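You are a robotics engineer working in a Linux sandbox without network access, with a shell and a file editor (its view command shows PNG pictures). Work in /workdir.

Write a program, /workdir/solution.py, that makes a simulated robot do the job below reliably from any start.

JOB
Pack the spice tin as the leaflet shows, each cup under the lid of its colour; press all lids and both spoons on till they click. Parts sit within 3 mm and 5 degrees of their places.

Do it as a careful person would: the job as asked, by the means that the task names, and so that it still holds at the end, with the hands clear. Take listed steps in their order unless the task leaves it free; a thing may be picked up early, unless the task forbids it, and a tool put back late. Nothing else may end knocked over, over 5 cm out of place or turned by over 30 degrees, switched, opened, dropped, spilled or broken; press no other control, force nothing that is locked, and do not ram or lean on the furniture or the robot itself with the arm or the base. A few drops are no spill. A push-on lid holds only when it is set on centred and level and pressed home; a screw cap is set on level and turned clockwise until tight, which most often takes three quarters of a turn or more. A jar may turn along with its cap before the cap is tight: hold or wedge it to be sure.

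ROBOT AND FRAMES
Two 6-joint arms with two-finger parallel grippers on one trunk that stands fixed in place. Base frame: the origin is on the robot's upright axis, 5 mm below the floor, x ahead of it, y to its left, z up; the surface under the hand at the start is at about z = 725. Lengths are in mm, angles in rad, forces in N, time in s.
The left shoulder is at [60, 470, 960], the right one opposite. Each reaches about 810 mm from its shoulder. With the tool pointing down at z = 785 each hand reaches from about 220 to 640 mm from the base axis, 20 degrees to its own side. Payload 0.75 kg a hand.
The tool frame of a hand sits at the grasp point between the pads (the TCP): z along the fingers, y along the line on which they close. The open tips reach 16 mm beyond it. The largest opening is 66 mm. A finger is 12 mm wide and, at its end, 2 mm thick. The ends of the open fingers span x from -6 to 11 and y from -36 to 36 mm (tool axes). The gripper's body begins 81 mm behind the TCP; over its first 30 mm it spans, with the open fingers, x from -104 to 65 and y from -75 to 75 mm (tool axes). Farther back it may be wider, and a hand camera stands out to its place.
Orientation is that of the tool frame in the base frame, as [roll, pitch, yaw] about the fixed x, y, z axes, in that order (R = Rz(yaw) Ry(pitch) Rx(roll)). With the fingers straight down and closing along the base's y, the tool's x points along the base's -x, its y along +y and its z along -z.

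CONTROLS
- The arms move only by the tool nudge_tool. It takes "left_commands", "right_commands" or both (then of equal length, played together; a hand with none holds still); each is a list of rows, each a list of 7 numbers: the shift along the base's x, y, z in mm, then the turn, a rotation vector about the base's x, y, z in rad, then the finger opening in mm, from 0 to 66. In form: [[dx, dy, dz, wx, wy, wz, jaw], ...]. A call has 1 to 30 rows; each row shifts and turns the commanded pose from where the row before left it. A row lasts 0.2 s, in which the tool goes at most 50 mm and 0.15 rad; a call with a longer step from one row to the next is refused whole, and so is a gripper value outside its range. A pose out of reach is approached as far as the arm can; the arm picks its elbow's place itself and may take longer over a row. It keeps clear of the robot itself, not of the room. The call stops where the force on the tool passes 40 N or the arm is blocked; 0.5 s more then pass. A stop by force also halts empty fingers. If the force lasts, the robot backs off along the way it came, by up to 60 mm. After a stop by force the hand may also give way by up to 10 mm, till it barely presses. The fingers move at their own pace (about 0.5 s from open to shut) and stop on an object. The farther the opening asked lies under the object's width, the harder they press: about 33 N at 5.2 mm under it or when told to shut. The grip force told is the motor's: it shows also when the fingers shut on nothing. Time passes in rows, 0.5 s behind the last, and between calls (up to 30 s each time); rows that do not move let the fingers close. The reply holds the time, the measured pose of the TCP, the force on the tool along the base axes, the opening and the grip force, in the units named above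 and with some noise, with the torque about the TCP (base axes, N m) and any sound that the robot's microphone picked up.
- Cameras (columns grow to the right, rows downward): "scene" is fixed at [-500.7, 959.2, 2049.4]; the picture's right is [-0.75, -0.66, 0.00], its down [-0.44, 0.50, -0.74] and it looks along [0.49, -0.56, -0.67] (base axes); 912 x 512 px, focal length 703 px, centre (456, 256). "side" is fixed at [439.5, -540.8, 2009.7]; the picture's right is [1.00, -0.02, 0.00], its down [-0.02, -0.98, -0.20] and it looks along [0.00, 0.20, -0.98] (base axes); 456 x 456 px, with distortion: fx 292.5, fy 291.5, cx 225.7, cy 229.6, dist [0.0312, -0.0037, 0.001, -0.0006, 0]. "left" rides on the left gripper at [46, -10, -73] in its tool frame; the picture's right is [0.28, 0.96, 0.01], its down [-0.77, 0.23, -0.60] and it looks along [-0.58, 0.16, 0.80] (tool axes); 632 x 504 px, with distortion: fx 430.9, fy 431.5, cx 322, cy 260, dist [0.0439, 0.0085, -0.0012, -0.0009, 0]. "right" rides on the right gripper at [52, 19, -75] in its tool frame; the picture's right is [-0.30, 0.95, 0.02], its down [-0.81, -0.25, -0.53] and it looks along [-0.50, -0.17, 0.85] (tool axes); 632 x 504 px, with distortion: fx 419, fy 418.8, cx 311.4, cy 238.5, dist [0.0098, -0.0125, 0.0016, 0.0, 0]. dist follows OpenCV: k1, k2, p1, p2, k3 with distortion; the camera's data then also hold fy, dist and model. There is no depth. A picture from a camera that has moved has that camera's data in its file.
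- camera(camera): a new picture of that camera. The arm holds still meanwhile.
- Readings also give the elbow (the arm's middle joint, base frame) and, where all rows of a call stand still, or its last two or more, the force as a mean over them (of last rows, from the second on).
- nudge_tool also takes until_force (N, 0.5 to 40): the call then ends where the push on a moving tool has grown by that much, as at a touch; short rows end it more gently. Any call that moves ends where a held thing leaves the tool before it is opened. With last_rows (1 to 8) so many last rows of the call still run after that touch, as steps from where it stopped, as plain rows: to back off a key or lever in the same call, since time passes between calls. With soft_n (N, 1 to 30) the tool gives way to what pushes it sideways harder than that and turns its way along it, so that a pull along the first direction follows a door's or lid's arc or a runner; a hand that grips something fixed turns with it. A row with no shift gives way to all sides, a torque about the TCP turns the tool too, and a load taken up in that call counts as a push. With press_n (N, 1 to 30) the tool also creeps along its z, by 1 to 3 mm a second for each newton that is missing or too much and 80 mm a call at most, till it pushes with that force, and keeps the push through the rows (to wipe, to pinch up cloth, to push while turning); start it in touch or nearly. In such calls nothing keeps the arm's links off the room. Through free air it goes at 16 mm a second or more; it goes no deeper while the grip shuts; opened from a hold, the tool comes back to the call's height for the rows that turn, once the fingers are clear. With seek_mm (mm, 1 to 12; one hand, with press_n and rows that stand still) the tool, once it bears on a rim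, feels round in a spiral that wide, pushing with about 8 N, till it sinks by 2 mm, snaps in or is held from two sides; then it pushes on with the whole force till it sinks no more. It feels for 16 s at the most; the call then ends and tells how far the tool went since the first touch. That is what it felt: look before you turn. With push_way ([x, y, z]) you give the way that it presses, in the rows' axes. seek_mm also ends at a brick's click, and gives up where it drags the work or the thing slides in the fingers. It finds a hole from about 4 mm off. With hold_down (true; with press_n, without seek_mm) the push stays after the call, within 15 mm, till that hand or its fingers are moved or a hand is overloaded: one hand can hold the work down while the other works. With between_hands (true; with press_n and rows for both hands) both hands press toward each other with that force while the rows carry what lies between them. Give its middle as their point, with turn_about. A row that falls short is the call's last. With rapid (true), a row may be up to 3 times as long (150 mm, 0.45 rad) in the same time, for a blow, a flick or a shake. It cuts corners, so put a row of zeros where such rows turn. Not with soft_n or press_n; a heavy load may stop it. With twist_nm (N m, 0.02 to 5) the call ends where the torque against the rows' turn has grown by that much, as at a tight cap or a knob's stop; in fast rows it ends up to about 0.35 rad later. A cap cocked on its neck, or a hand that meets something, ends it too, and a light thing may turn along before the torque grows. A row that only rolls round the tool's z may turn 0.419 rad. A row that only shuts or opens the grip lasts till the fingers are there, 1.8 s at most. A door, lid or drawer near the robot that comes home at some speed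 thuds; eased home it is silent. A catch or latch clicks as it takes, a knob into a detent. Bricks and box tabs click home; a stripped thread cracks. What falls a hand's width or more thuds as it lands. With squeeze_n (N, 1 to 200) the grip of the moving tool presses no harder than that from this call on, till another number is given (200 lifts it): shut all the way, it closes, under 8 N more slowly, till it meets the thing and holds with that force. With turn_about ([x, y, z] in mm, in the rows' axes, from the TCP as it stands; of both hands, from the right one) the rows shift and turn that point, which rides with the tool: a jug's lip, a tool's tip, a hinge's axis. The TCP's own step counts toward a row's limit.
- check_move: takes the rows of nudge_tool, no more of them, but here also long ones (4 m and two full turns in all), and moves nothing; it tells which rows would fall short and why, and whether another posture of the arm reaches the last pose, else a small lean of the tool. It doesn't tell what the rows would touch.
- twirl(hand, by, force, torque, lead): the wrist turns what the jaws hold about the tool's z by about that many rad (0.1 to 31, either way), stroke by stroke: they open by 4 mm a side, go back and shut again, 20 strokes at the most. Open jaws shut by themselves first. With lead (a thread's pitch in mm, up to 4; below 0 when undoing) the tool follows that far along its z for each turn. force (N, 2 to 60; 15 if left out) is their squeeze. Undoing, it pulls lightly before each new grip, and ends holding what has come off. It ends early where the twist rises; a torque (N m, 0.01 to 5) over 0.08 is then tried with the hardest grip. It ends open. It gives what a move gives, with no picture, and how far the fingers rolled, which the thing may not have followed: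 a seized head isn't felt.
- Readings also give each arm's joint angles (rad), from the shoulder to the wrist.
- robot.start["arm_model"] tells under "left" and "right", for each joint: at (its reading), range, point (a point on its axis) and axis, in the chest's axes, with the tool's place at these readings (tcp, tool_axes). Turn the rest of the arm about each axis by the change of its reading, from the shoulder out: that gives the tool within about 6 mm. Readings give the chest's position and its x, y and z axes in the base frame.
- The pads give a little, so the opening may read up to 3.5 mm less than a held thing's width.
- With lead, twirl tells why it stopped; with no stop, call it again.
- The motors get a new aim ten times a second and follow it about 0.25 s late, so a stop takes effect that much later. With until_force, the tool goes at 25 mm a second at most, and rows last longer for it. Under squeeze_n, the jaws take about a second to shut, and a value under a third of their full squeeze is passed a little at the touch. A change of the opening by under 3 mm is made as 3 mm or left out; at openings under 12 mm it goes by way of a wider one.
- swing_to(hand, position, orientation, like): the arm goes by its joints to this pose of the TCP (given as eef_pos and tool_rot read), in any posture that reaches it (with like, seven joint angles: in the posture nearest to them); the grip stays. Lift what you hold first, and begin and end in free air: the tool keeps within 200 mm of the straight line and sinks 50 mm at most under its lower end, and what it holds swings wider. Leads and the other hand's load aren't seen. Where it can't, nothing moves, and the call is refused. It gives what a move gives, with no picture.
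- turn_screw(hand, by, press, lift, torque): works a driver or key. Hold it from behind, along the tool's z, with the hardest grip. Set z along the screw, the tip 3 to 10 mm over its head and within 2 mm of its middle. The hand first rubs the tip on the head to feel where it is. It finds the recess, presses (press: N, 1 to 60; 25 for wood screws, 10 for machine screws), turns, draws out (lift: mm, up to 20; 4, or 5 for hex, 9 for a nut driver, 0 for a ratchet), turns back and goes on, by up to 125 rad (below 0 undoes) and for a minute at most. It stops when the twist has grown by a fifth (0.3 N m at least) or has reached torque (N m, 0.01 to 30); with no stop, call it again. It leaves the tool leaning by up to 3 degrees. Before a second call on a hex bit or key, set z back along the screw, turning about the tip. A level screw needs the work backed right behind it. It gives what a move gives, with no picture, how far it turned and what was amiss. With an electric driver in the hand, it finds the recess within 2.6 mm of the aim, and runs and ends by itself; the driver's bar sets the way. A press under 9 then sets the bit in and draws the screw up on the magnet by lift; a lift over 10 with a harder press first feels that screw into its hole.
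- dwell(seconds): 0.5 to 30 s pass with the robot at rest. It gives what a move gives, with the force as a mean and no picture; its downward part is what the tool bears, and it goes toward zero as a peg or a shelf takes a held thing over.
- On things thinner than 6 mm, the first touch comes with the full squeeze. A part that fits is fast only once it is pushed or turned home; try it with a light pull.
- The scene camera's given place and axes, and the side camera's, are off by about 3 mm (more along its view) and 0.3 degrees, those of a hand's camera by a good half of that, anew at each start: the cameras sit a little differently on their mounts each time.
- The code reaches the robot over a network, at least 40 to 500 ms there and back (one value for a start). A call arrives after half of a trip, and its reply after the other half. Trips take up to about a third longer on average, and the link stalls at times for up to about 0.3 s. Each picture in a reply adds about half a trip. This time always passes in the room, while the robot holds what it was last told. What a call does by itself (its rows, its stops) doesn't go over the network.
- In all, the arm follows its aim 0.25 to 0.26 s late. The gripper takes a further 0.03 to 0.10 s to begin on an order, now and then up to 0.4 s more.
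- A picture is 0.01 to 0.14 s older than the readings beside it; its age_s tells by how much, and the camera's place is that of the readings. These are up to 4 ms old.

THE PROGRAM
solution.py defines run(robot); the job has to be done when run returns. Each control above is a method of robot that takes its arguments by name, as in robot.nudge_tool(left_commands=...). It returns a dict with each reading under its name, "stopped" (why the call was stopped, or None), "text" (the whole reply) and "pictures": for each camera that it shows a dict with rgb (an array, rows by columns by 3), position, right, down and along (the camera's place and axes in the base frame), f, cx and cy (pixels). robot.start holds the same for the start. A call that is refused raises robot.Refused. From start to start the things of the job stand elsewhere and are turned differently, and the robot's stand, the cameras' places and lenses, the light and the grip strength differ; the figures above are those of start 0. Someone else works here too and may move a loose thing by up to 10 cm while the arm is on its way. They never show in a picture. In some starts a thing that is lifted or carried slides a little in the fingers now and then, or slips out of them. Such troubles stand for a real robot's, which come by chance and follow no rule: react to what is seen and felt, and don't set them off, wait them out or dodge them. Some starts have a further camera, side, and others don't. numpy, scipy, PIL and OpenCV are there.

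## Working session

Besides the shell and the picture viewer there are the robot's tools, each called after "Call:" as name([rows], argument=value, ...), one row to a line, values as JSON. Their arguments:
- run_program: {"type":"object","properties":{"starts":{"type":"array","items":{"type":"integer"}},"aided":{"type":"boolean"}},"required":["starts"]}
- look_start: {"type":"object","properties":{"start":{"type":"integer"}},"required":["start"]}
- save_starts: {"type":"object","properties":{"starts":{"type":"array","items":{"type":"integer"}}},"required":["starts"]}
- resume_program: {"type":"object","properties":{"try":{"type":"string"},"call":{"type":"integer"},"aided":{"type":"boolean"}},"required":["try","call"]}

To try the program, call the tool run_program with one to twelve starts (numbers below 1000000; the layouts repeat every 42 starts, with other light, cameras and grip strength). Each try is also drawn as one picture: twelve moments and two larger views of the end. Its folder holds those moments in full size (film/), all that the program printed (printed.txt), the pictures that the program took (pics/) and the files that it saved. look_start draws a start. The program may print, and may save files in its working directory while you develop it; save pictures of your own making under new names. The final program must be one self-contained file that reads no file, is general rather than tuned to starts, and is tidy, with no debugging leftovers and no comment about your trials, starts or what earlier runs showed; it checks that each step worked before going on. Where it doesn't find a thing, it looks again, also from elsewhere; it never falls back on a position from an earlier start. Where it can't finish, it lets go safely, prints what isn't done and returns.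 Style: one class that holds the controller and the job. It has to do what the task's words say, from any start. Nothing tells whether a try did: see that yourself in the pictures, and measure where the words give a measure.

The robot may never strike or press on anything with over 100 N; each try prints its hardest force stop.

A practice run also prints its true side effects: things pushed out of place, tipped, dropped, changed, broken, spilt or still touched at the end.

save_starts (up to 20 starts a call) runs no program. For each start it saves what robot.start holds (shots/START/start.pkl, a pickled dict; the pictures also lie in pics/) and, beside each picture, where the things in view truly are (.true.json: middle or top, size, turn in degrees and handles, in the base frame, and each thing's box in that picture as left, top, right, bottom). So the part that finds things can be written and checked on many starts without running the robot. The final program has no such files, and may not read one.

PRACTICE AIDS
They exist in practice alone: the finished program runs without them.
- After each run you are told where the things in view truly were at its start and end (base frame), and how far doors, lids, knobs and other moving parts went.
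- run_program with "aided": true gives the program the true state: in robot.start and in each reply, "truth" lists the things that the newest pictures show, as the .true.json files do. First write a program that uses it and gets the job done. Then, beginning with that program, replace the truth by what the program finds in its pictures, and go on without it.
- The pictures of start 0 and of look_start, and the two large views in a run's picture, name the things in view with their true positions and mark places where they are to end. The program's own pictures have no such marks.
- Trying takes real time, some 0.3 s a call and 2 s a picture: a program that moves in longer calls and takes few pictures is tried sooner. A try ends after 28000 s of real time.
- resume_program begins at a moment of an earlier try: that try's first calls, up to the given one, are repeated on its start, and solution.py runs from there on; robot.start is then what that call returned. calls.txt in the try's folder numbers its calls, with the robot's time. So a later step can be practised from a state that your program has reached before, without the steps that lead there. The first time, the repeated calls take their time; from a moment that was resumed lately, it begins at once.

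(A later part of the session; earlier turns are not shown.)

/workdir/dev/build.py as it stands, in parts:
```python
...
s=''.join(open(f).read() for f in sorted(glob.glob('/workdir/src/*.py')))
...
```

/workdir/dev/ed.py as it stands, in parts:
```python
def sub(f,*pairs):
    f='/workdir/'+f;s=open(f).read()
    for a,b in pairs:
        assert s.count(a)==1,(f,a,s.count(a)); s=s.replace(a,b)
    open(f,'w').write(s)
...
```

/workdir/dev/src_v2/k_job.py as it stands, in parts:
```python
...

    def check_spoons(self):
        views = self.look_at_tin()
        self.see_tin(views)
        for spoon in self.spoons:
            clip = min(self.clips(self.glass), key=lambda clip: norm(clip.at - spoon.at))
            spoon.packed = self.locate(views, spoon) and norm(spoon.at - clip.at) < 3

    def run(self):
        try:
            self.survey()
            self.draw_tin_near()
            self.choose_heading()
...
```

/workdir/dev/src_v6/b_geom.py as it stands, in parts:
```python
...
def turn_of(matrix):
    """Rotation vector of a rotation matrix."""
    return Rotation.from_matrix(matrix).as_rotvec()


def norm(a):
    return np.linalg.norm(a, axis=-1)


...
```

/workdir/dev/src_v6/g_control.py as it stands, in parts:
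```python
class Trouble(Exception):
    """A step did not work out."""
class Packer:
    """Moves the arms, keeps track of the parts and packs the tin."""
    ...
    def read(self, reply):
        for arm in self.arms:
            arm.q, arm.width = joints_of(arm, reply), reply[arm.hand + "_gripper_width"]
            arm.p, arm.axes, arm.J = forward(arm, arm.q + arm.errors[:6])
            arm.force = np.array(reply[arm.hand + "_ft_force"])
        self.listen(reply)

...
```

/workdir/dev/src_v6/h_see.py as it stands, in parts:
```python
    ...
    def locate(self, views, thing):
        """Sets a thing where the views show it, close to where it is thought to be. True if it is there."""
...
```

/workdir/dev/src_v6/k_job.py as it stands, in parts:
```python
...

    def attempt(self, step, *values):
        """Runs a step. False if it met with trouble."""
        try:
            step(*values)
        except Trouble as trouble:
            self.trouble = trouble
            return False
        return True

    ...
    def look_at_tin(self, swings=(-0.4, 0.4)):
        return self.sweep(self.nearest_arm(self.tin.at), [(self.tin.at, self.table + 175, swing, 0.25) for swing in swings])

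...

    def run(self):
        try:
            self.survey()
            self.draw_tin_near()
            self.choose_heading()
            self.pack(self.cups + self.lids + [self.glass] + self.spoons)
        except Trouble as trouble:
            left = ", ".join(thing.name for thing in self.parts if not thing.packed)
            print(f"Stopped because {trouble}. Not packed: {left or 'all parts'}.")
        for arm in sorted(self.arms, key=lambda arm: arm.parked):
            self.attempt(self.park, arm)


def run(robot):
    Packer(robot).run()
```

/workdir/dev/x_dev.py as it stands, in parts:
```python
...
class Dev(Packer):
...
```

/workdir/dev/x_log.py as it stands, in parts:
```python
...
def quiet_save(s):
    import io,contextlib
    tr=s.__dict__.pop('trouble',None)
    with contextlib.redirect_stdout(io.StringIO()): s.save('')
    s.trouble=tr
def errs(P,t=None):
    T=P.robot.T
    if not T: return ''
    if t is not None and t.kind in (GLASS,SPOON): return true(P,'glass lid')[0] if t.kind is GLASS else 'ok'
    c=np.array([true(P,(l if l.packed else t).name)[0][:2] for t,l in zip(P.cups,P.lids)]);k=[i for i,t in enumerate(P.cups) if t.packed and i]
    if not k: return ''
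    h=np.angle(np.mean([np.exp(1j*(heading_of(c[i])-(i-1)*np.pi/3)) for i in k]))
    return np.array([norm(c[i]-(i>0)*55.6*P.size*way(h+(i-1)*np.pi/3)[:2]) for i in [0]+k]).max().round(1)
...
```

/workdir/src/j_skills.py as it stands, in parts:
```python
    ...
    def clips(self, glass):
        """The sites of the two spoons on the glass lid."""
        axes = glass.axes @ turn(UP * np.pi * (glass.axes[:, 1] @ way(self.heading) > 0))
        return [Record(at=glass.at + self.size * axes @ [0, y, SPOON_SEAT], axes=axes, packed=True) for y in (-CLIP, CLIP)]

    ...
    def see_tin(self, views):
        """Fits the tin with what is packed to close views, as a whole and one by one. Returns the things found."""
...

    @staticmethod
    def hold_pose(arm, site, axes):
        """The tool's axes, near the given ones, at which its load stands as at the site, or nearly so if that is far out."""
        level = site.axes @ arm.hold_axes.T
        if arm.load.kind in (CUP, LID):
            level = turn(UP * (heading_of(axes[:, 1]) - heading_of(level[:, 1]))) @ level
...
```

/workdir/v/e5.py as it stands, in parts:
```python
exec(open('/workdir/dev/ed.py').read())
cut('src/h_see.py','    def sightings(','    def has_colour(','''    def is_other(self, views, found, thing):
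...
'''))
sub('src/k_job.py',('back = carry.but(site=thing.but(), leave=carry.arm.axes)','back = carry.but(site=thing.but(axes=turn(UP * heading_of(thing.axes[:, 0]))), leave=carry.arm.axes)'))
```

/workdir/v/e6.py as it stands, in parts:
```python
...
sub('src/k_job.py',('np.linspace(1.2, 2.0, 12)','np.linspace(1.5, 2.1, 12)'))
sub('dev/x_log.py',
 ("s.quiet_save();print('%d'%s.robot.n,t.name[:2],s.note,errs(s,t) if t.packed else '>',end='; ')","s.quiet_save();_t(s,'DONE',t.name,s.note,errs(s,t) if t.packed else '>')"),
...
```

Call:
run_program(starts=[40,41,170,171,172,173,174,175,176,177,178,179], aided=false)

```text
start 40: the program ran to its end; ended at 1432 s after 707 calls; force stops 0; side effects: none; picture: runs/056_start40/film.png
truly, at the start (base frame, mm): round spice tin middle [470.0, -130.0, 748.0], turned -113.0 degrees; salt cup middle [351.0, -287.0, 741.0], turned 174.0 degrees; turmeric cup middle [426.0, -264.0, 741.0], turned 81.0 degrees; mustard cup middle [463.0, -331.0, 741.0], turned 11.0 degrees; chilli cup middle [389.0, -351.0, 741.0], turned -155.0 degrees; cardamom cup middle [330.0, -381.0, 741.0], turned 169.0 degrees; masala cup middle [390.0, -419.0, 741.0], turned -150.0 degrees; cumin cup middle [455.0, -402.0, 741.0], turned -68.0 degrees; white cup lid middle [500.0, 298.0, 733.0], turned 9.0 degrees; yellow cup lid middle [641.0, 269.0, 733.0], turned 4.0 degrees; black cup lid middle [562.0, 285.0, 733.0], turned 85.0 degrees; red cup lid middle [581.0, 225.0, 733.0], turned -176.0 degrees; green cup lid middle [498.0, 227.0, 733.0], turned 162.0 degrees; orange cup lid middle [607.0, 340.0, 733.0], turned -118.0 degrees; brown cup lid middle [542.0, 345.0, 733.0], turned 41.0 degrees; glass tin lid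 middle [532.0, 66.0, 741.0], turned 23.0 degrees
truly, at the end (base frame, mm): round spice tin middle [374.0, -102.0, 748.0], turned -115.0 degrees; salt cup middle [375.0, -103.0, 741.0], turned -172.0 degrees; turmeric cup middle [326.0, -131.0, 741.0], turned 79.0 degrees; mustard cup middle [374.0, -157.0, 741.0], turned 86.0 degrees; chilli cup middle [424.0, -131.0, 741.0], turned 164.0 degrees; cardamom cup middle [424.0, -75.0, 741.0], turned -174.0 degrees; masala cup middle [377.0, -47.0, 741.0], turned -76.0 degrees; cumin cup middle [328.0, -73.0, 741.0], turned -111.0 degrees; white cup lid middle [375.0, -103.0, 764.0], turned -78.0 degrees; yellow cup lid middle [326.0, -131.0, 764.0], turned -58.0 degrees; black cup lid middle [374.0, -157.0, 764.0], turned -4.0 degrees; red cup lid middle [424.0, -131.0, 764.0], turned 110.0 degrees; green cup lid middle [424.0, -75.0, 764.0], turned 86.0 degrees; orange cup lid middle [377.0, -47.0, 764.0], turned -164.0 degrees; brown cup lid middle [328.0, -73.0, 764.0], turned -5.0 degrees; glass tin lid middle [374.0, -102.0, 785.0], turned 29.0 degrees

start 41: the program ran to its end; ended at 1534 s after 958 calls; force stops 0; side effects: none; picture: runs/056_start41/film.png
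truly, at the start (base frame, mm): round spice tin middle [495.0, -101.0, 747.0], turned -109.0 degrees; salt cup middle [498.0, -437.0, 740.0], turned -69.0 degrees; turmeric cup middle [577.0, -433.0, 740.0], turned -124.0 degrees; mustard cup middle [587.0, -293.0, 740.0], turned -118.0 degrees; chilli cup middle [612.0, -372.0, 740.0], turned -2.0 degrees; cardamom cup middle [508.0, -295.0, 740.0], turned -70.0 degrees; masala cup middle [459.0, -345.0, 740.0], turned 108.0 degrees; cumin cup middle [519.0, -377.0, 740.0], turned -143.0 degrees; white cup lid middle [352.0, 231.0, 732.0], turned -73.0 degrees; yellow cup lid middle [401.0, 374.0, 732.0], turned 13.0 degrees; black cup lid middle [431.0, 263.0, 732.0], turned 22.0 degrees; red cup lid middle [444.0, 331.0, 732.0], turned 165.0 degrees; green cup lid middle [302.0, 302.0, 732.0], turned -179.0 degrees; orange cup lid middle [322.0, 370.0, 732.0], turned -39.0 degrees; brown cup lid middle [375.0, 313.0, 732.0], turned 125.0 degrees; glass tin lid middle [427.0, 121.0, 740.0], turned -24.0 degrees
truly, at the end (base frame, mm): round spice tin middle [392.0, -97.0, 747.0], turned -113.0 degrees; salt cup middle [393.0, -96.0, 740.0], turned -42.0 degrees; turmeric cup middle [397.0, -43.0, 740.0], turned -38.0 degrees; mustard cup middle [348.0, -65.0, 740.0], turned -167.0 degrees; chilli cup middle [344.0, -119.0, 740.0], turned 11.0 degrees; cardamom cup middle [389.0, -151.0, 740.0], turned 1.0 degrees; masala cup middle [436.0, -127.0, 740.0], turned 60.0 degrees; cumin cup middle [442.0, -73.0, 740.0], turned -133.0 degrees; white cup lid middle [393.0, -96.0, 762.0], turned -105.0 degrees; yellow cup lid middle [397.0, -43.0, 762.0], turned -36.0 degrees; black cup lid middle [348.0, -65.0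, 762.0], turned -29.0 degrees; red cup lid middle [344.0, -119.0, 762.0], turned 102.0 degrees; green cup lid middle [389.0, -151.0, 762.0], turned 178.0 degrees; orange cup lid middle [436.0, -127.0, 762.0], turned -176.0 degrees; brown cup lid middle [442.0, -73.0, 762.0], turned 90.0 degrees; glass tin lid middle [392.0, -97.0, 782.0], turned -96.0 degrees

start 170: the program ran to its end; ended at 1310 s after 840 calls; force stops 0; side effects: none; picture: runs/056_start170/film.png
truly, at the start (base frame, mm): round spice tin middle [434.0, -210.0, 745.0], turned -108.0 degrees; salt cup middle [367.0, -468.0, 739.0], turned 100.0 degrees; turmeric cup middle [453.0, -485.0, 739.0], turned -125.0 degrees; mustard cup middle [438.0, -407.0, 739.0], turned 148.0 degrees; chilli cup middle [308.0, -426.0, 739.0], turned 28.0 degrees; cardamom cup middle [310.0, -510.0, 739.0], turned -168.0 degrees; masala cup middle [386.0, -364.0, 739.0], turned -148.0 degrees; cumin cup middle [378.0, -548.0, 739.0], turned -67.0 degrees; white cup lid middle [484.0, 213.0, 731.0], turned -33.0 degrees; yellow cup lid middle [550.0, 126.0, 731.0], turned -92.0 degrees; black cup lid middle [534.0, 249.0, 731.0], turned -128.0 degrees; red cup lid middle [588.0, 220.0, 731.0], turned -10.0 degrees; green cup lid middle [490.0, 119.0, 731.0], turned -57.0 degrees; orange cup lid middle [542.0, 184.0, 731.0], turned -174.0 degrees; brown cup lid middle [608.0, 139.0, 731.0], turned 64.0 degrees; glass tin lid middle [480.0, -11.0, 739.0], turned 122.0 degrees
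truly, at the end (base frame, mm): round spice tin middle [434.0, -209.0, 745.0], turned -108.0 degrees; salt cup middle [435.0, -208.0, 739.0], turned 130.0 degrees; turmeric cup middle [471.0, -172.0, 739.0], turned -80.0 degrees; mustard cup middle [422.0, -159.0, 739.0], turned -122.0 degrees; chilli cup middle [386.0, -194.0, 739.0], turned -3.0 degrees; cardamom cup middle [397.0, -244.0, 739.0], turned -109.0 degrees; masala cup middle [447.0, -260.0, 739.0], turned -57.0 degrees; cumin cup middle [484.0, -224.0, 739.0], turned -62.0 degrees; white cup lid middle [435.0, -208.0, 760.0], turned -93.0 degrees; yellow cup lid middle [471.0, -172.0, 760.0], turned -161.0 degrees; black cup lid middle [422.0, -159.0, 760.0], turned 167.0 degrees; red cup lid middle [386.0, -194.0, 760.0], turned -58.0 degrees; green cup lid middle [397.0, -244.0, 760.0], turned -103.0 degrees; orange cup lid middle [447.0, -260.0, 760.0], turned 130.0 degrees; brown cup lid middle [484.0, -224.0, 760.0], turned 4.0 degrees; glass tin lid middle [434.0, -209.0, 780.0], turned 43.0 degrees

start 171: the program ran to its end; ended at 1379 s after 798 calls; force stops 0; side effects: none; picture: runs/056_start171/film.png
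truly, at the start (base frame, mm): round spice tin middle [448.0, -84.0, 742.0], turned -97.0 degrees; salt cup middle [500.0, -393.0, 736.0], turned -80.0 degrees; turmeric cup middle [504.0, -311.0, 736.0], turned 41.0 degrees; mustard cup middle [423.0, -298.0, 736.0], turned 124.0 degrees; chilli cup middle [354.0, -295.0, 736.0], turned -139.0 degrees; cardamom cup middle [413.0, -361.0, 736.0], turned 95.0 degrees; masala cup middle [360.0, -419.0, 736.0], turned -165.0 degrees; cumin cup middle [414.0, -466.0, 736.0], turned -151.0 degrees; white cup lid middle [412.0, 385.0, 727.0], turned -138.0 degrees; yellow cup lid middle [345.0, 388.0, 727.0], turned -80.0 degrees; black cup lid middle [461.0, 326.0, 727.0], turned 33.0 degrees; red cup lid middle [386.0, 330.0, 727.0], turned 15.0 degrees; green cup lid middle [306.0, 333.0, 727.0], turned 143.0 degrees; orange cup lid middle [426.0, 277.0, 727.0], turned -131.0 degrees; brown cup lid middle [340.0, 267.0, 727.0], turned -84.0 degrees; glass tin lid middle [418.0, 120.0, 735.0], turned 124.0 degrees
truly, at the end (base frame, mm): round spice tin middle [337.0, -76.0, 742.0], turned -98.0 degrees; salt cup middle [337.0, -76.0, 735.0], turned -19.0 degrees; turmeric cup middle [285.0, -62.0, 735.0], turned 10.0 degrees; mustard cup middle [298.0, -114.0, 735.0], turned 139.0 degrees; chilli cup middle [349.0, -129.0, 735.0], turned -64.0 degrees; cardamom cup middle [389.0, -93.0, 735.0], turned 65.0 degrees; masala cup middle [376.0, -40.0, 735.0], turned -136.0 degrees; cumin cup middle [325.0, -25.0, 735.0], turned -45.0 degrees; white cup lid middle [337.0, -76.0, 757.0], turned 117.0 degrees; yellow cup lid middle [285.0, -62.0, 757.0], turned -66.0 degrees; black cup lid middle [298.0, -114.0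, 757.0], turned -73.0 degrees; red cup lid middle [349.0, -129.0, 757.0], turned 27.0 degrees; green cup lid middle [389.0, -93.0, 757.0], turned 41.0 degrees; orange cup lid middle [376.0, -40.0, 757.0], turned -175.0 degrees; brown cup lid middle [325.0, -25.0, 757.0], turned -114.0 degrees; glass tin lid middle [337.0, -76.0, 777.0], turned 163.0 degrees

start 172: the program ran to its end; ended at 1448 s after 725 calls; force stops 0; side effects: none; picture: runs/056_start172/film.png
truly, at the start (base frame, mm): round spice tin middle [395.0, 37.0, 749.0], turned -66.0 degrees; salt cup middle [371.0, -130.0, 742.0], turned 107.0 degrees; turmeric cup middle [362.0, -306.0, 742.0], turned -163.0 degrees; mustard cup middle [317.0, -248.0, 742.0], turned 42.0 degrees; chilli cup middle [390.0, -236.0, 742.0], turned -118.0 degrees; cardamom cup middle [312.0, -163.0, 742.0], turned 67.0 degrees; masala cup middle [470.0, -180.0, 742.0], turned -107.0 degrees; cumin cup middle [477.0, -254.0, 742.0], turned 127.0 degrees; white cup lid middle [381.0, 467.0, 734.0], turned -122.0 degrees; yellow cup lid middle [350.0, 519.0, 734.0], turned -3.0 degrees; black cup lid middle [461.0, 458.0, 734.0], turned 45.0 degrees; red cup lid middle [314.0, 462.0, 734.0], turned 71.0 degrees; green cup lid middle [411.0, 520.0, 734.0], turned 136.0 degrees; orange cup lid middle [353.0, 388.0, 734.0], turned -78.0 degrees; brown cup lid middle [412.0, 415.0, 734.0], turned -91.0 degrees; glass tin lid middle [401.0, 267.0, 742.0], turned 147.0 degrees
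truly, at the end (base frame, mm): round spice tin middle [353.0, -3.0, 749.0], turned -66.0 degrees; salt cup middle [354.0, -4.0, 742.0], turned 107.0 degrees; turmeric cup middle [301.0, -16.0, 742.0], turned -178.0 degrees; mustard cup middle [340.0, -54.0, 742.0], turned 72.0 degrees; chilli cup middle [391.0, -42.0, 742.0], turned -14.0 degrees; cardamom cup middle [406.0, 9.0, 742.0], turned 82.0 degrees; masala cup middle [368.0, 48.0, 742.0], turned -62.0 degrees; cumin cup middle [317.0, 35.0, 742.0], turned -128.0 degrees; white cup lid middle [354.0, -4.0, 764.0], turned 177.0 degrees; yellow cup lid middle [301.0, -16.0, 764.0], turned -78.0 degrees; black cup lid middle [340.0, -54.0, 764.0], turned -30.0 degrees; red cup lid middle [391.0, -42.0, 764.0], turned -66.0 degrees; green cup lid middle [406.0, 9.0, 764.0], turned 45.0 degrees; orange cup lid middle [368.0, 48.0, 764.0], turned -123.0 degrees; brown cup lid middle [317.0, 35.0, 764.0], turned -136.0 degrees; glass tin lid middle [353.0, -3.0, 784.0], turned -166.0 degrees

start 173: the program ran to its end; ended at 1224 s after 796 calls; force stops 0; side effects: none; picture: runs/056_start173/film.png
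truly, at the start (base frame, mm): round spice tin middle [438.0, 24.0, 738.0], turned -93.0 degrees; salt cup middle [473.0, -275.0, 732.0], turned 171.0 degrees; turmeric cup middle [342.0, -227.0, 732.0], turned 164.0 degrees; mustard cup middle [360.0, -310.0, 732.0], turned -41.0 degrees; chilli cup middle [384.0, -162.0, 732.0], turned -48.0 degrees; cardamom cup middle [423.0, -331.0, 732.0], turned 30.0 degrees; masala cup middle [477.0, -168.0, 732.0], turned 102.0 degrees; cumin cup middle [407.0, -243.0, 732.0], turned -4.0 degrees; white cup lid middle [452.0, 446.0, 723.0], turned -55.0 degrees; yellow cup lid middle [439.0, 383.0, 723.0], turned 125.0 degrees; black cup lid middle [317.0, 444.0, 723.0], turned 69.0 degrees; red cup lid middle [448.0, 518.0, 723.0], turned 1.0 degrees; green cup lid middle [395.0, 457.0, 723.0], turned -53.0 degrees; orange cup lid middle [379.0, 396.0, 723.0], turned 176.0 degrees; brown cup lid middle [359.0, 503.0, 723.0], turned 171.0 degrees; glass tin lid middle [438.0, 258.0, 731.0], turned 58.0 degrees
truly, at the end (base frame, mm): round spice tin middle [361.0, -14.0, 738.0], turned -92.0 degrees; salt cup middle [361.0, -13.0, 731.0], turned -163.0 degrees; turmeric cup middle [316.0, -40.0, 731.0], turned 148.0 degrees; mustard cup middle [359.0, -65.0, 731.0], turned 17.0 degrees; chilli cup middle [405.0, -40.0, 731.0], turned -128.0 degrees; cardamom cup middle [406.0, 10.0, 731.0], turned 13.0 degrees; masala cup middle [363.0, 37.0, 731.0], turned 162.0 degrees; cumin cup middle [318.0, 12.0, 731.0], turned -74.0 degrees; white cup lid middle [361.0, -13.0, 752.0], turned -115.0 degrees; yellow cup lid middle [316.0, -40.0, 752.0], turned 75.0 degrees; black cup lid middle [359.0, -65.0, 752.0], turned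 99.0 degrees; red cup lid middle [405.0, -40.0, 752.0], turned -118.0 degrees; green cup lid middle [406.0, 10.0, 752.0], turned -140.0 degrees; orange cup lid middle [363.0, 37.0, 752.0], turned 132.0 degrees; brown cup lid middle [318.0, 12.0, 752.0], turned 109.0 degrees; glass tin lid middle [361.0, -14.0, 772.0], turned 28.0 degrees

start 174: the program ran to its end; ended at 1790 s after 956 calls; force stops 0; side effects: none; picture: runs/056_start174/film.png
truly, at the start (base frame, mm): round spice tin middle [496.0, -83.0, 757.0], turned 4.0 degrees; salt cup middle [396.0, -292.0, 750.0], turned -84.0 degrees; turmeric cup middle [493.0, -434.0, 750.0], turned 155.0 degrees; mustard cup middle [473.0, -262.0, 750.0], turned -46.0 degrees; chilli cup middle [402.0, -383.0, 750.0], turned 157.0 degrees; cardamom cup middle [476.0, -331.0, 750.0], turned 85.0 degrees; masala cup middle [554.0, -386.0, 750.0], turned 69.0 degrees; cumin cup middle [542.0, -311.0, 750.0], turned -60.0 degrees; white cup lid middle [404.0, 427.0, 741.0], turned -62.0 degrees; yellow cup lid middle [480.0, 264.0, 741.0], turned 163.0 degrees; black cup lid middle [447.0, 339.0, 741.0], turned 129.0 degrees; red cup lid middle [317.0, 343.0, 741.0], turned 7.0 degrees; green cup lid middle [328.0, 408.0, 741.0], turned -145.0 degrees; orange cup lid middle [383.0, 351.0, 741.0], turned 160.0 degrees; brown cup lid middle [400.0, 260.0, 741.0], turned -9.0 degrees; glass tin lid middle [426.0, 125.0, 750.0], turned -91.0 degrees
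truly, at the end (base frame, mm): round spice tin middle [376.0, -87.0, 757.0], turned 3.0 degrees; salt cup middle [375.0, -86.0, 750.0], turned -69.0 degrees; turmeric cup middle [320.0, -70.0, 750.0], turned 141.0 degrees; mustard cup middle [334.0, -127.0, 750.0], turned -17.0 degrees; chilli cup middle [389.0, -144.0, 750.0], turned -97.0 degrees; cardamom cup middle [432.0, -103.0, 750.0], turned 55.0 degrees; masala cup middle [418.0, -45.0, 750.0], turned 100.0 degrees; cumin cup middle [362.0, -31.0, 750.0], turned 20.0 degrees; white cup lid middle [375.0, -86.0, 774.0], turned 178.0 degrees; yellow cup lid middle [320.0, -70.0, 774.0], turned 134.0 degrees; black cup lid middle [334.0, -127.0, 774.0], turned 142.0 degrees; red cup lid middle [389.0, -144.0, 774.0], turned -116.0 degrees; green cup lid middle [432.0, -103.0, 774.0], turned 95.0 degrees; orange cup lid middle [418.0, -45.0, 774.0], turned 65.0 degrees; brown cup lid middle [362.0, -31.0, 774.0], turned -41.0 degrees; glass tin lid middle [376.0, -87.0, 796.0], turned 164.0 degrees

start 175: the program ran to its end; ended at 1501 s after 910 calls; force stops 0; side effects: none; picture: runs/056_start175/film.png
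truly, at the start (base frame, mm): round spice tin middle [506.0, -163.0, 747.0], turned -95.0 degrees; salt cup middle [496.0, -437.0, 740.0], turned 109.0 degrees; turmeric cup middle [506.0, -358.0, 740.0], turned 85.0 degrees; mustard cup middle [343.0, -410.0, 740.0], turned -161.0 degrees; chilli cup middle [407.0, -384.0, 740.0], turned -128.0 degrees; cardamom cup middle [359.0, -330.0, 740.0], turned -12.0 degrees; masala cup middle [435.0, -311.0, 740.0], turned 98.0 degrees; cumin cup middle [425.0, -466.0, 740.0], turned -123.0 degrees; white cup lid middle [451.0, 273.0, 731.0], turned 130.0 degrees; yellow cup lid middle [456.0, 198.0, 731.0], turned -138.0 degrees; black cup lid middle [499.0, 335.0, 731.0], turned 142.0 degrees; red cup lid middle [556.0, 195.0, 731.0], turned 65.0 degrees; green cup lid middle [595.0, 256.0, 731.0], turned -105.0 degrees; orange cup lid middle [579.0, 337.0, 731.0], turned -141.0 degrees; brown cup lid middle [524.0, 257.0, 731.0], turned 144.0 degrees; glass tin lid middle [505.0, 51.0, 740.0], turned -131.0 degrees
truly, at the end (base frame, mm): round spice tin middle [509.0, -161.0, 747.0], turned -96.0 degrees; salt cup middle [510.0, -161.0, 740.0], turned 138.0 degrees; turmeric cup middle [496.0, -218.0, 740.0], turned 144.0 degrees; mustard cup middle [552.0, -200.0, 740.0], turned 108.0 degrees; chilli cup middle [565.0, -143.0, 740.0], turned -144.0 degrees; cardamom cup middle [522.0, -103.0, 740.0], turned 108.0 degrees; masala cup middle [467.0, -121.0, 740.0], turned 37.0 degrees; cumin cup middle [453.0, -179.0, 740.0], turned -109.0 degrees; white cup lid middle [510.0, -161.0, 764.0], turned 44.0 degrees; yellow cup lid middle [496.0, -218.0, 764.0], turned 162.0 degrees; black cup lid middle [552.0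, -200.0, 764.0], turned 70.0 degrees; red cup lid middle [565.0, -143.0, 764.0], turned 6.0 degrees; green cup lid middle [522.0, -103.0, 764.0], turned -166.0 degrees; orange cup lid middle [467.0, -121.0, 764.0], turned 150.0 degrees; brown cup lid middle [453.0, -179.0, 764.0], turned 83.0 degrees; glass tin lid middle [509.0, -161.0, 786.0], turned -103.0 degrees

start 176: the program ran to its end; ended at 1352 s after 816 calls; force stops 0; side effects: none; picture: runs/056_start176/film.png
truly, at the start (base frame, mm): round spice tin middle [505.0, -58.0, 746.0], turned -86.0 degrees; salt cup middle [491.0, -238.0, 740.0], turned -83.0 degrees; turmeric cup middle [557.0, -385.0, 740.0], turned 15.0 degrees; mustard cup middle [476.0, -325.0, 740.0], turned -84.0 degrees; chilli cup middle [615.0, -330.0, 740.0], turned 42.0 degrees; cardamom cup middle [619.0, -265.0, 740.0], turned -153.0 degrees; masala cup middle [562.0, -212.0, 740.0], turned 174.0 degrees; cumin cup middle [552.0, -281.0, 740.0], turned -5.0 degrees; white cup lid middle [491.0, 318.0, 731.0], turned -45.0 degrees; yellow cup lid middle [514.0, 384.0, 731.0], turned -84.0 degrees; black cup lid middle [568.0, 322.0, 731.0], turned -91.0 degrees; red cup lid middle [451.0, 371.0, 731.0], turned 10.0 degrees; green cup lid middle [593.0, 381.0, 731.0], turned 87.0 degrees; orange cup lid middle [533.0, 453.0, 731.0], turned -102.0 degrees; brown cup lid middle [452.0, 439.0, 731.0], turned -141.0 degrees; glass tin lid middle [559.0, 182.0, 739.0], turned 25.0 degrees
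truly, at the end (base frame, mm): round spice tin middle [462.0, -79.0, 746.0], turned -86.0 degrees; salt cup middle [463.0, -79.0, 739.0], turned -69.0 degrees; turmeric cup middle [427.0, -115.0, 739.0], turned 46.0 degrees; mustard cup middle [478.0, -129.0, 739.0], turned 5.0 degrees; chilli cup middle [514.0, -91.0, 739.0], turned 27.0 degrees; cardamom cup middle [500.0, -41.0, 739.0], turned -123.0 degrees; masala cup middle [448.0, -29.0, 739.0], turned -112.0 degrees; cumin cup middle [410.0, -65.0, 739.0], turned -35.0 degrees; white cup lid middle [463.0, -79.0, 761.0], turned -60.0 degrees; yellow cup lid middle [427.0, -115.0, 761.0], turned -99.0 degrees; black cup lid middle [478.0, -129.0, 761.0], turned -136.0 degrees; red cup lid middle [514.0, -91.0, 761.0], turned -1.0 degrees; green cup lid middle [500.0, -41.0, 761.0], turned 71.0 degrees; orange cup lid middle [448.0, -29.0, 761.0], turned 168.0 degrees; brown cup lid middle [410.0, -65.0, 761.0], turned 133.0 degrees; glass tin lid middle [462.0, -79.0, 781.0], turned 46.0 degrees

start 177: the program ran to its end; ended at 1216 s after 770 calls; force stops 0; side effects: none; picture: runs/056_start177/film.png
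truly, at the start (base frame, mm): round spice tin middle [514.0, -19.0, 755.0], turned -76.0 degrees; salt cup middle [541.0, -259.0, 748.0], turned -131.0 degrees; turmeric cup middle [497.0, -308.0, 748.0], turned -149.0 degrees; mustard cup middle [617.0, -259.0, 748.0], turned 48.0 degrees; chilli cup middle [470.0, -238.0, 748.0], turned 136.0 degrees; cardamom cup middle [585.0, -328.0, 748.0], turned -97.0 degrees; masala cup middle [596.0, -191.0, 748.0], turned 152.0 degrees; cumin cup middle [527.0, -175.0, 748.0], turned -78.0 degrees; white cup lid middle [541.0, 459.0, 740.0], turned 101.0 degrees; yellow cup lid middle [447.0, 350.0, 740.0], turned 31.0 degrees; black cup lid middle [470.0, 434.0, 740.0], turned 150.0 degrees; red cup lid middle [486.0, 492.0, 740.0], turned -45.0 degrees; green cup lid middle [423.0, 490.0, 740.0], turned -80.0 degrees; orange cup lid middle [413.0, 408.0, 740.0], turned -26.0 degrees; brown cup lid middle [524.0, 384.0, 740.0], turned 147.0 degrees; glass tin lid middle [539.0, 232.0, 748.0], turned 92.0 degrees
truly, at the end (base frame, mm): round spice tin middle [459.0, -18.0, 755.0], turned -75.0 degrees; salt cup middle [459.0, -18.0, 748.0], turned -115.0 degrees; turmeric cup middle [512.0, -33.0, 748.0], turned 151.0 degrees; mustard cup middle [497.0, 20.0, 748.0], turned 75.0 degrees; chilli cup middle [445.0, 34.0, 748.0], turned -118.0 degrees; cardamom cup middle [407.0, -5.0, 748.0], turned -172.0 degrees; masala cup middle [422.0, -57.0, 748.0], turned 168.0 degrees; cumin cup middle [473.0, -70.0, 748.0], turned -3.0 degrees; white cup lid middle [459.0, -18.0, 770.0], turned 71.0 degrees; yellow cup lid middle [512.0, -33.0, 770.0], turned 62.0 degrees; black cup lid middle [497.0, 20.0, 770.0],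 turned 61.0 degrees; red cup lid middle [445.0, 34.0, 770.0], turned -89.0 degrees; green cup lid middle [407.0, -5.0, 770.0], turned -137.0 degrees; orange cup lid middle [422.0, -57.0, 770.0], turned -10.0 degrees; brown cup lid middle [473.0, -70.0, 770.0], turned 161.0 degrees; glass tin lid middle [459.0, -18.0, 790.0], turned -13.0 degrees

start 178: the program ran to its end; ended at 1611 s after 870 calls; force stops 0; side effects: none; picture: runs/056_start178/film.png
truly, at the start (base frame, mm): round spice tin middle [505.0, 59.0, 741.0], turned -108.0 degrees; salt cup middle [512.0, -107.0, 734.0], turned 173.0 degrees; turmeric cup middle [447.0, -213.0, 734.0], turned 117.0 degrees; mustard cup middle [597.0, -203.0, 734.0], turned -14.0 degrees; chilli cup middle [539.0, -247.0, 734.0], turned -166.0 degrees; cardamom cup middle [538.0, -164.0, 734.0], turned 69.0 degrees; masala cup middle [604.0, -136.0, 734.0], turned 46.0 degrees; cumin cup middle [450.0, -146.0, 734.0], turned 60.0 degrees; white cup lid middle [493.0, 446.0, 726.0], turned 19.0 degrees; yellow cup lid middle [444.0, 511.0, 726.0], turned 140.0 degrees; black cup lid middle [593.0, 505.0, 726.0], turned 115.0 degrees; red cup lid middle [523.0, 496.0, 726.0], turned 155.0 degrees; green cup lid middle [564.0, 423.0, 726.0], turned 36.0 degrees; orange cup lid middle [488.0, 557.0, 726.0], turned -168.0 degrees; brown cup lid middle [552.0, 547.0, 726.0], turned -124.0 degrees; glass tin lid middle [536.0, 291.0, 734.0], turned -144.0 degrees
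truly, at the end (base frame, mm): round spice tin middle [448.0, 108.0, 741.0], turned -108.0 degrees; salt cup middle [448.0, 108.0, 734.0], turned -144.0 degrees; turmeric cup middle [397.0, 109.0, 734.0], turned -124.0 degrees; mustard cup middle [421.0, 63.0, 734.0], turned 15.0 degrees; chilli cup middle [473.0, 62.0, 734.0], turned -106.0 degrees; cardamom cup middle [500.0, 106.0, 734.0], turned -169.0 degrees; masala cup middle [475.0, 153.0, 734.0], turned 46.0 degrees; cumin cup middle [423.0, 154.0, 734.0], turned 104.0 degrees; white cup lid middle [448.0, 108.0, 755.0], turned -26.0 degrees; yellow cup lid middle [397.0, 109.0, 755.0], turned 94.0 degrees; black cup lid middle [421.0, 63.0, 755.0], turned 84.0 degrees; red cup lid middle [473.0, 62.0, 755.0], turned 111.0 degrees; green cup lid middle [500.0, 106.0, 755.0], turned -6.0 degrees; orange cup lid middle [475.0, 153.0, 755.0], turned 132.0 degrees; brown cup lid middle [423.0, 154.0, 755.0], turned 176.0 degrees; glass tin lid middle [448.0, 108.0, 775.0], turned 179.0 degrees

start 179: the program ran to its end; ended at 1272 s after 752 calls; force stops 0; side effects: none; picture: runs/056_start179/film.png
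truly, at the start (base frame, mm): round spice tin middle [294.0, -58.0, 755.0], turned 109.0 degrees; salt cup middle [500.0, -338.0, 747.0], turned 110.0 degrees; turmeric cup middle [341.0, -355.0, 747.0], turned -119.0 degrees; mustard cup middle [392.0, -217.0, 747.0], turned -127.0 degrees; chilli cup middle [339.0, -277.0, 747.0], turned -56.0 degrees; cardamom cup middle [426.0, -285.0, 747.0], turned 114.0 degrees; masala cup middle [477.0, -240.0, 747.0], turned 60.0 degrees; cumin cup middle [437.0, -370.0, 747.0], turned -138.0 degrees; white cup lid middle [292.0, 386.0, 739.0], turned 35.0 degrees; yellow cup lid middle [364.0, 394.0, 739.0], turned 96.0 degrees; black cup lid middle [332.0, 335.0, 739.0], turned -75.0 degrees; red cup lid middle [211.0, 378.0, 739.0], turned -145.0 degrees; green cup lid middle [242.0, 442.0, 739.0], turned -129.0 degrees; orange cup lid middle [315.0, 455.0, 739.0], turned 119.0 degrees; brown cup lid middle [272.0, 313.0, 739.0], turned 148.0 degrees; glass tin lid middle [340.0, 163.0, 747.0], turned -146.0 degrees
truly, at the end (base frame, mm): round spice tin middle [323.0, -41.0, 755.0], turned 110.0 degrees; salt cup middle [323.0, -41.0, 747.0], turned 155.0 degrees; turmeric cup middle [265.0, -40.0, 747.0], turned -134.0 degrees; mustard cup middle [296.0, -91.0, 747.0], turned -98.0 degrees; chilli cup middle [353.0, -92.0, 747.0], turned 32.0 degrees; cardamom cup middle [381.0, -40.0, 747.0], turned 84.0 degrees; masala cup middle [352.0, 10.0, 747.0], turned 105.0 degrees; cumin cup middle [295.0, 8.0, 747.0], turned -40.0 degrees; white cup lid middle [323.0, -41.0, 771.0], turned -84.0 degrees; yellow cup lid middle [265.0, -40.0, 771.0], turned 94.0 degrees; black cup lid middle [296.0, -91.0, 771.0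], turned -45.0 degrees; red cup lid middle [353.0, -92.0, 771.0], turned -41.0 degrees; green cup lid middle [381.0, -40.0, 771.0], turned -16.0 degrees; orange cup lid middle [352.0, 10.0, 771.0], turned 89.0 degrees; brown cup lid middle [295.0, 8.0, 771.0], turned 114.0 degrees; glass tin lid middle [323.0, -41.0, 793.0], turned -179.0 degrees
```

```bash
cd /workdir && cat > dev/a_meas.py <<'E'
import sys,numpy as np
# line: start, tin xy, 7 cups xy, glass yaw
for l in sys.stdin:
    v=np.array(l.replace(',',' ').split(),float);c=(v[3:17:2]-v[1])+1j*(v[4:17:2]-v[2]);k=np.exp(1j*np.pi/3*np.arange(6))
    m=(c[1:]/k).mean();e=np.abs(c-np.r_[0,m*k]);g=(v[17]-np.degrees(np.angle(m))+90)%180-90
    print('%d ring r %.1f  worst cup %.1f mm  glass %.1f deg'%(v[0],abs(m),e.max(),g))
E
python dev/a_meas.py <<'E'
40 374 -102 375 -103 326 -131 374 -157 424 -131 424 -75 377 -47 328 -73 29
41 392 -97 393 -96 397 -43 348 -65 344 -119 389 -151 436 -127 442 -73 -96
170 434 -209 435 -208 471 -172 422 -159 386 -194 397 -244 447 -260 484 -224 43
171 337 -76 337 -76 285 -62 298 -114 349 -129 389 -93 376 -40 325 -25 163
172 353 -3 354 -4 301 -16 340 -54 391 -42 406 9 368 48 317 35 -166
173 361 -14 361 -13 316 -40 359 -65 405 -40 406 10 363 37 318 12 28
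174 376 -87 375 -86 320 -70 334 -127 389 -144 432 -103 418 -45 362 -31 164
175 509 -161 510 -161 496 -218 552 -200 565 -143 522 -103 467 -121 453 -179 -103
176 462 -79 463 -79 427 -115 478 -129 514 -91 500 -41 448 -29 410 -65 46
177 459 -18 459 -18 512 -33 497 20 445 34 407 -5 422 -57 473 -70 -13
178 448 108 448 108 397 109 421 63 473 62 500 106 475 153 423 154 179
179 323 -41 323 -41 265 -40 296 -91 353 -92 381 -40 352 10 295 8 -179
E
wc -c runs/056_*/printed.txt; tail -3 runs/056_start40/calls.txt; cat > dev/a_last.py <<'E'
import cv2,glob,sys,numpy as np
ims=[]
for d in sorted(glob.glob('/workdir/runs/'+sys.argv[1]+'_*')):
    im=cv2.imread(d+'/film.png')[600:];im=cv2.resize(im,None,fx=.62,fy=.62,interpolation=cv2.INTER_AREA)
    cv2.putText(im,d.split('start')[1],(2,20),0,.7,(255,0,255),2);ims.append(im)
cv2.imwrite('/workdir/v/a.png',np.vstack([np.hstack(ims[i:i+2]) for i in range(0,len(ims),2)]))
E
python dev/a_last.py 056; ls runs/056_start40/pics | tail -4;  ls runs/056_start40/pics | wc -l
```

```text
40 ring r 55.8  worst cup 2.2 mm  glass -0.0 deg
41 ring r 54.0  worst cup 1.5 mm  glass -1.2 deg
170 ring r 51.6  worst cup 1.6 mm  glass -0.7 deg
171 ring r 53.8  worst cup 1.6 mm  glass -0.3 deg
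172 ring r 53.4  worst cup 1.8 mm  glass 0.0 deg
173 ring r 51.1  worst cup 1.5 mm  glass -0.6 deg
174 ring r 58.4  worst cup 1.6 mm  glass 0.2 deg
175 ring r 58.6  worst cup 1.2 mm  glass -0.4 deg
176 ring r 52.6  worst cup 2.4 mm  glass -0.0 deg
177 ring r 54.0  worst cup 1.5 mm  glass 1.7 deg
178 ring r 52.1  worst cup 1.1 mm  glass 0.4 deg
179 ring r 57.8  worst cup 1.6 mm  glass 0.6 deg
0 runs/056_start170/printed.txt
0 runs/056_start171/printed.txt
0 runs/056_start172/printed.txt
0 runs/056_start173/printed.txt
0 runs/056_start174/printed.txt
0 runs/056_start175/printed.txt
0 runs/056_start176/printed.txt
0 runs/056_start177/printed.txt
0 runs/056_start178/printed.txt
0 runs/056_start179/printed.txt
0 runs/056_start40/printed.txt
0 runs/056_start41/printed.txt
0 total
705 1426.1 s nudge_tool
706 1428.5 s nudge_tool
707 1432.0 s nudge_tool
733_left.json
733_left.png
746_right.json
746_right.png
230
```

View /workdir/v/a.png

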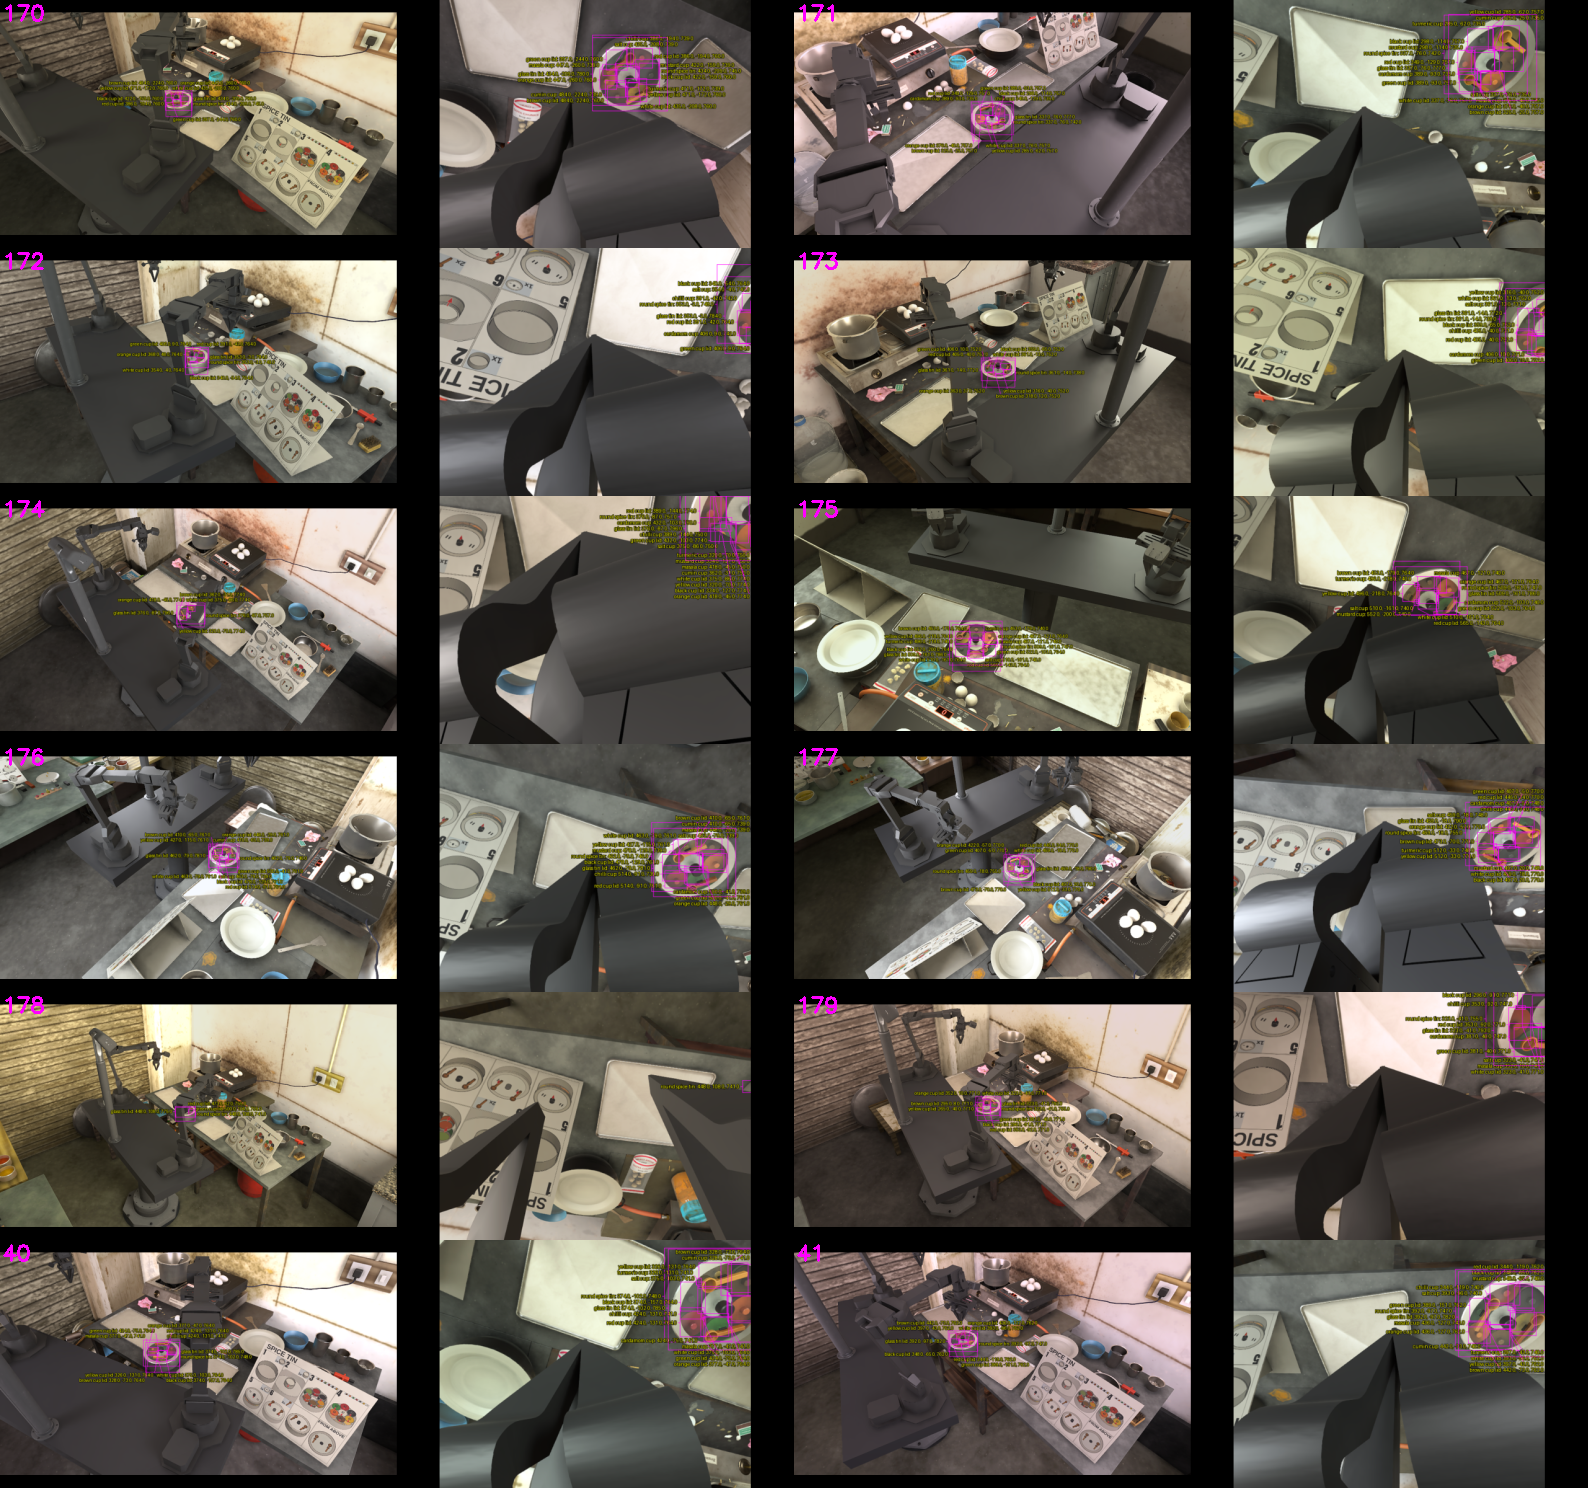

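```bash
cd /workdir && cat > dev/a_last.py <<'E'
import cv2,glob,sys,numpy as np
ims=[]
for d in sorted(glob.glob('/workdir/runs/'+sys.argv[1]+'_*')):
    f=max(glob.glob(d+'/pics/*.png'),key=lambda f:int(f.split('/')[-1].split('_')[0]))
    im=cv2.resize(cv2.imread(f),(380,303),interpolation=cv2.INTER_AREA)
    cv2.putText(im,d.split('start')[1],(2,20),0,.7,(255,0,255),2);ims.append(im)
ims+=[ims[0]*0]*(-len(ims)%4)
cv2.imwrite('/workdir/v/a.png',np.vstack([np.hstack(ims[i:i+4]) for i in range(0,len(ims),4)]))
E
python dev/a_last.py 056
```

```text
(no output)
```

View /workdir/v/a.png

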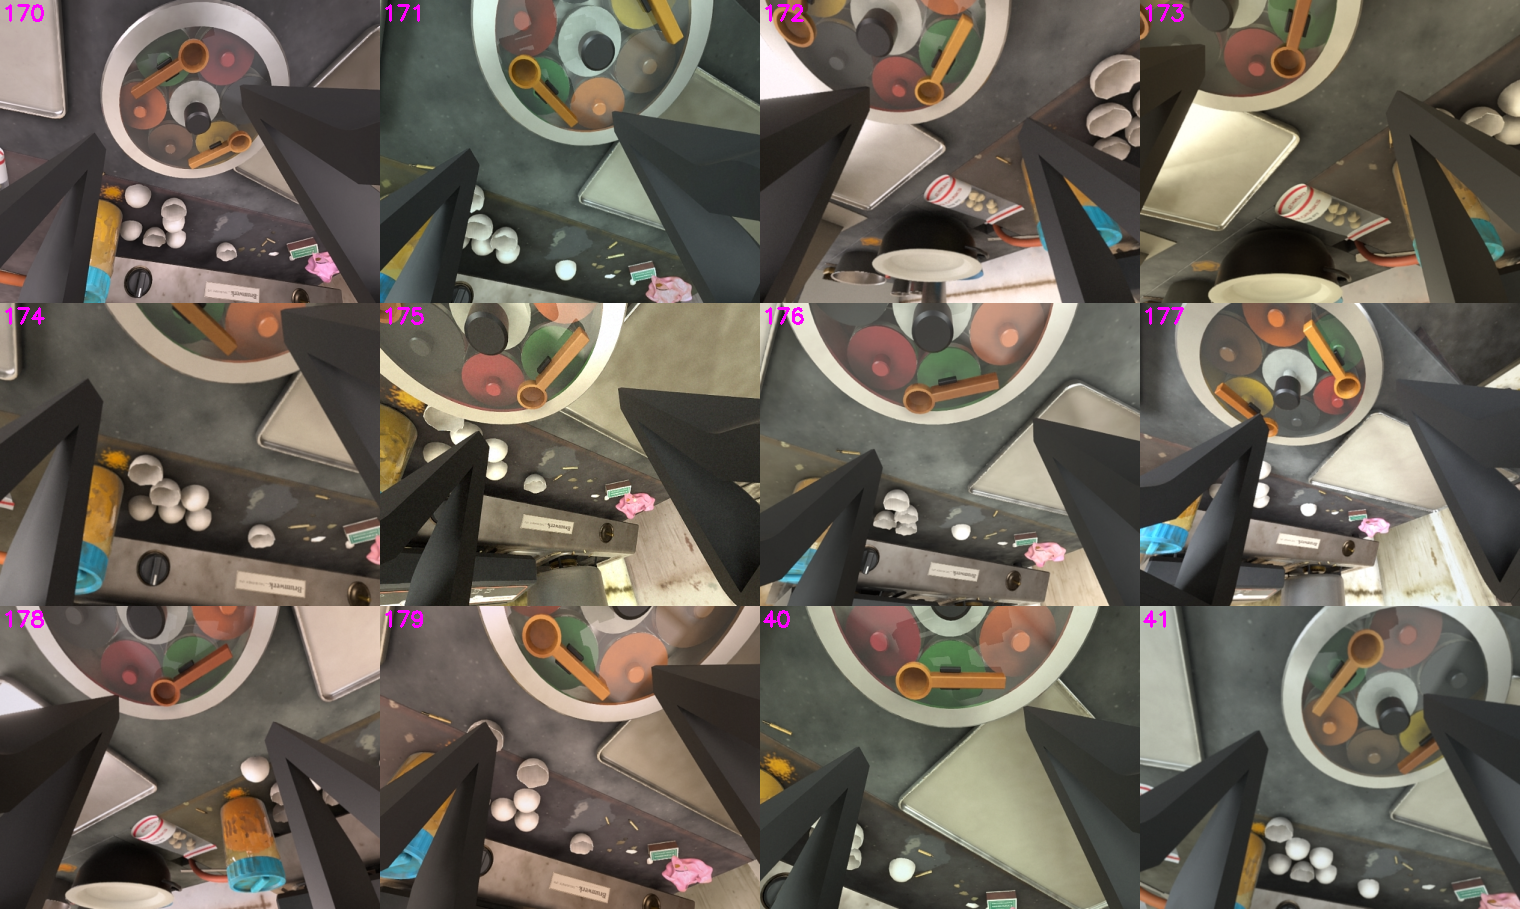

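```bash
cd /workdir && python - <<'E'
exec(open('/workdir/dev/ed.py').read())
sub('src/k_job.py',("""            self.trouble = trouble
            return False""","""            self.trouble = trouble
            self.report(trouble)
            return False"""),
("""    def attempt(self, step, *values):""","""    @staticmethod
    def report(trouble):
        print(f"Setback: {trouble}.")

    def attempt(self, step, *values):"""),
("""    def run(self):
""","""    def check_spoons(self):
        """Takes a last look at the closed tin."""
        views = self.look_at_tin()
        self.see_tin(views)
        for spoon, clip in zip(self.spoons, self.clips(self.glass)):
            spoon.packed = self.locate(views, spoon) and norm(spoon.at - clip.at) < 3
        if not all(spoon.packed for spoon in self.spoons):
            raise Trouble("a spoon does not show in its clip")

    def run(self):
"""),
("""[self.glass] + self.spoons)
        except""","""[self.glass] + self.spoons)
            self.check_spoons()
        except"""))
sub('dev/x_log.py',("def run(robot):","""def _check(s):
    try: Packer.check_spoons(s)
    finally:
        s.quiet_save();print('spoons',*['%s %.1f'%(g.axes.T@(t.at-g.at),turn_of(g.axes.T@t.axes)[2]*57.3) for t,g in zip(s.spoons,s.clips(s.glass))],'cups',errs(s))
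Dev.check_spoons=_check;Dev.report=lambda s,t:None
def run(robot):"""))
E
python dev/build.py x_dev.py x_log.py
```

```text
  File "<stdin>", line 12
    ""","""    def check_spoons(self):
        ^^^^^^^^^^^^^^^^^^^^^^^^^^^^^^
SyntaxError: invalid syntax. Perhaps you forgot a comma?
```

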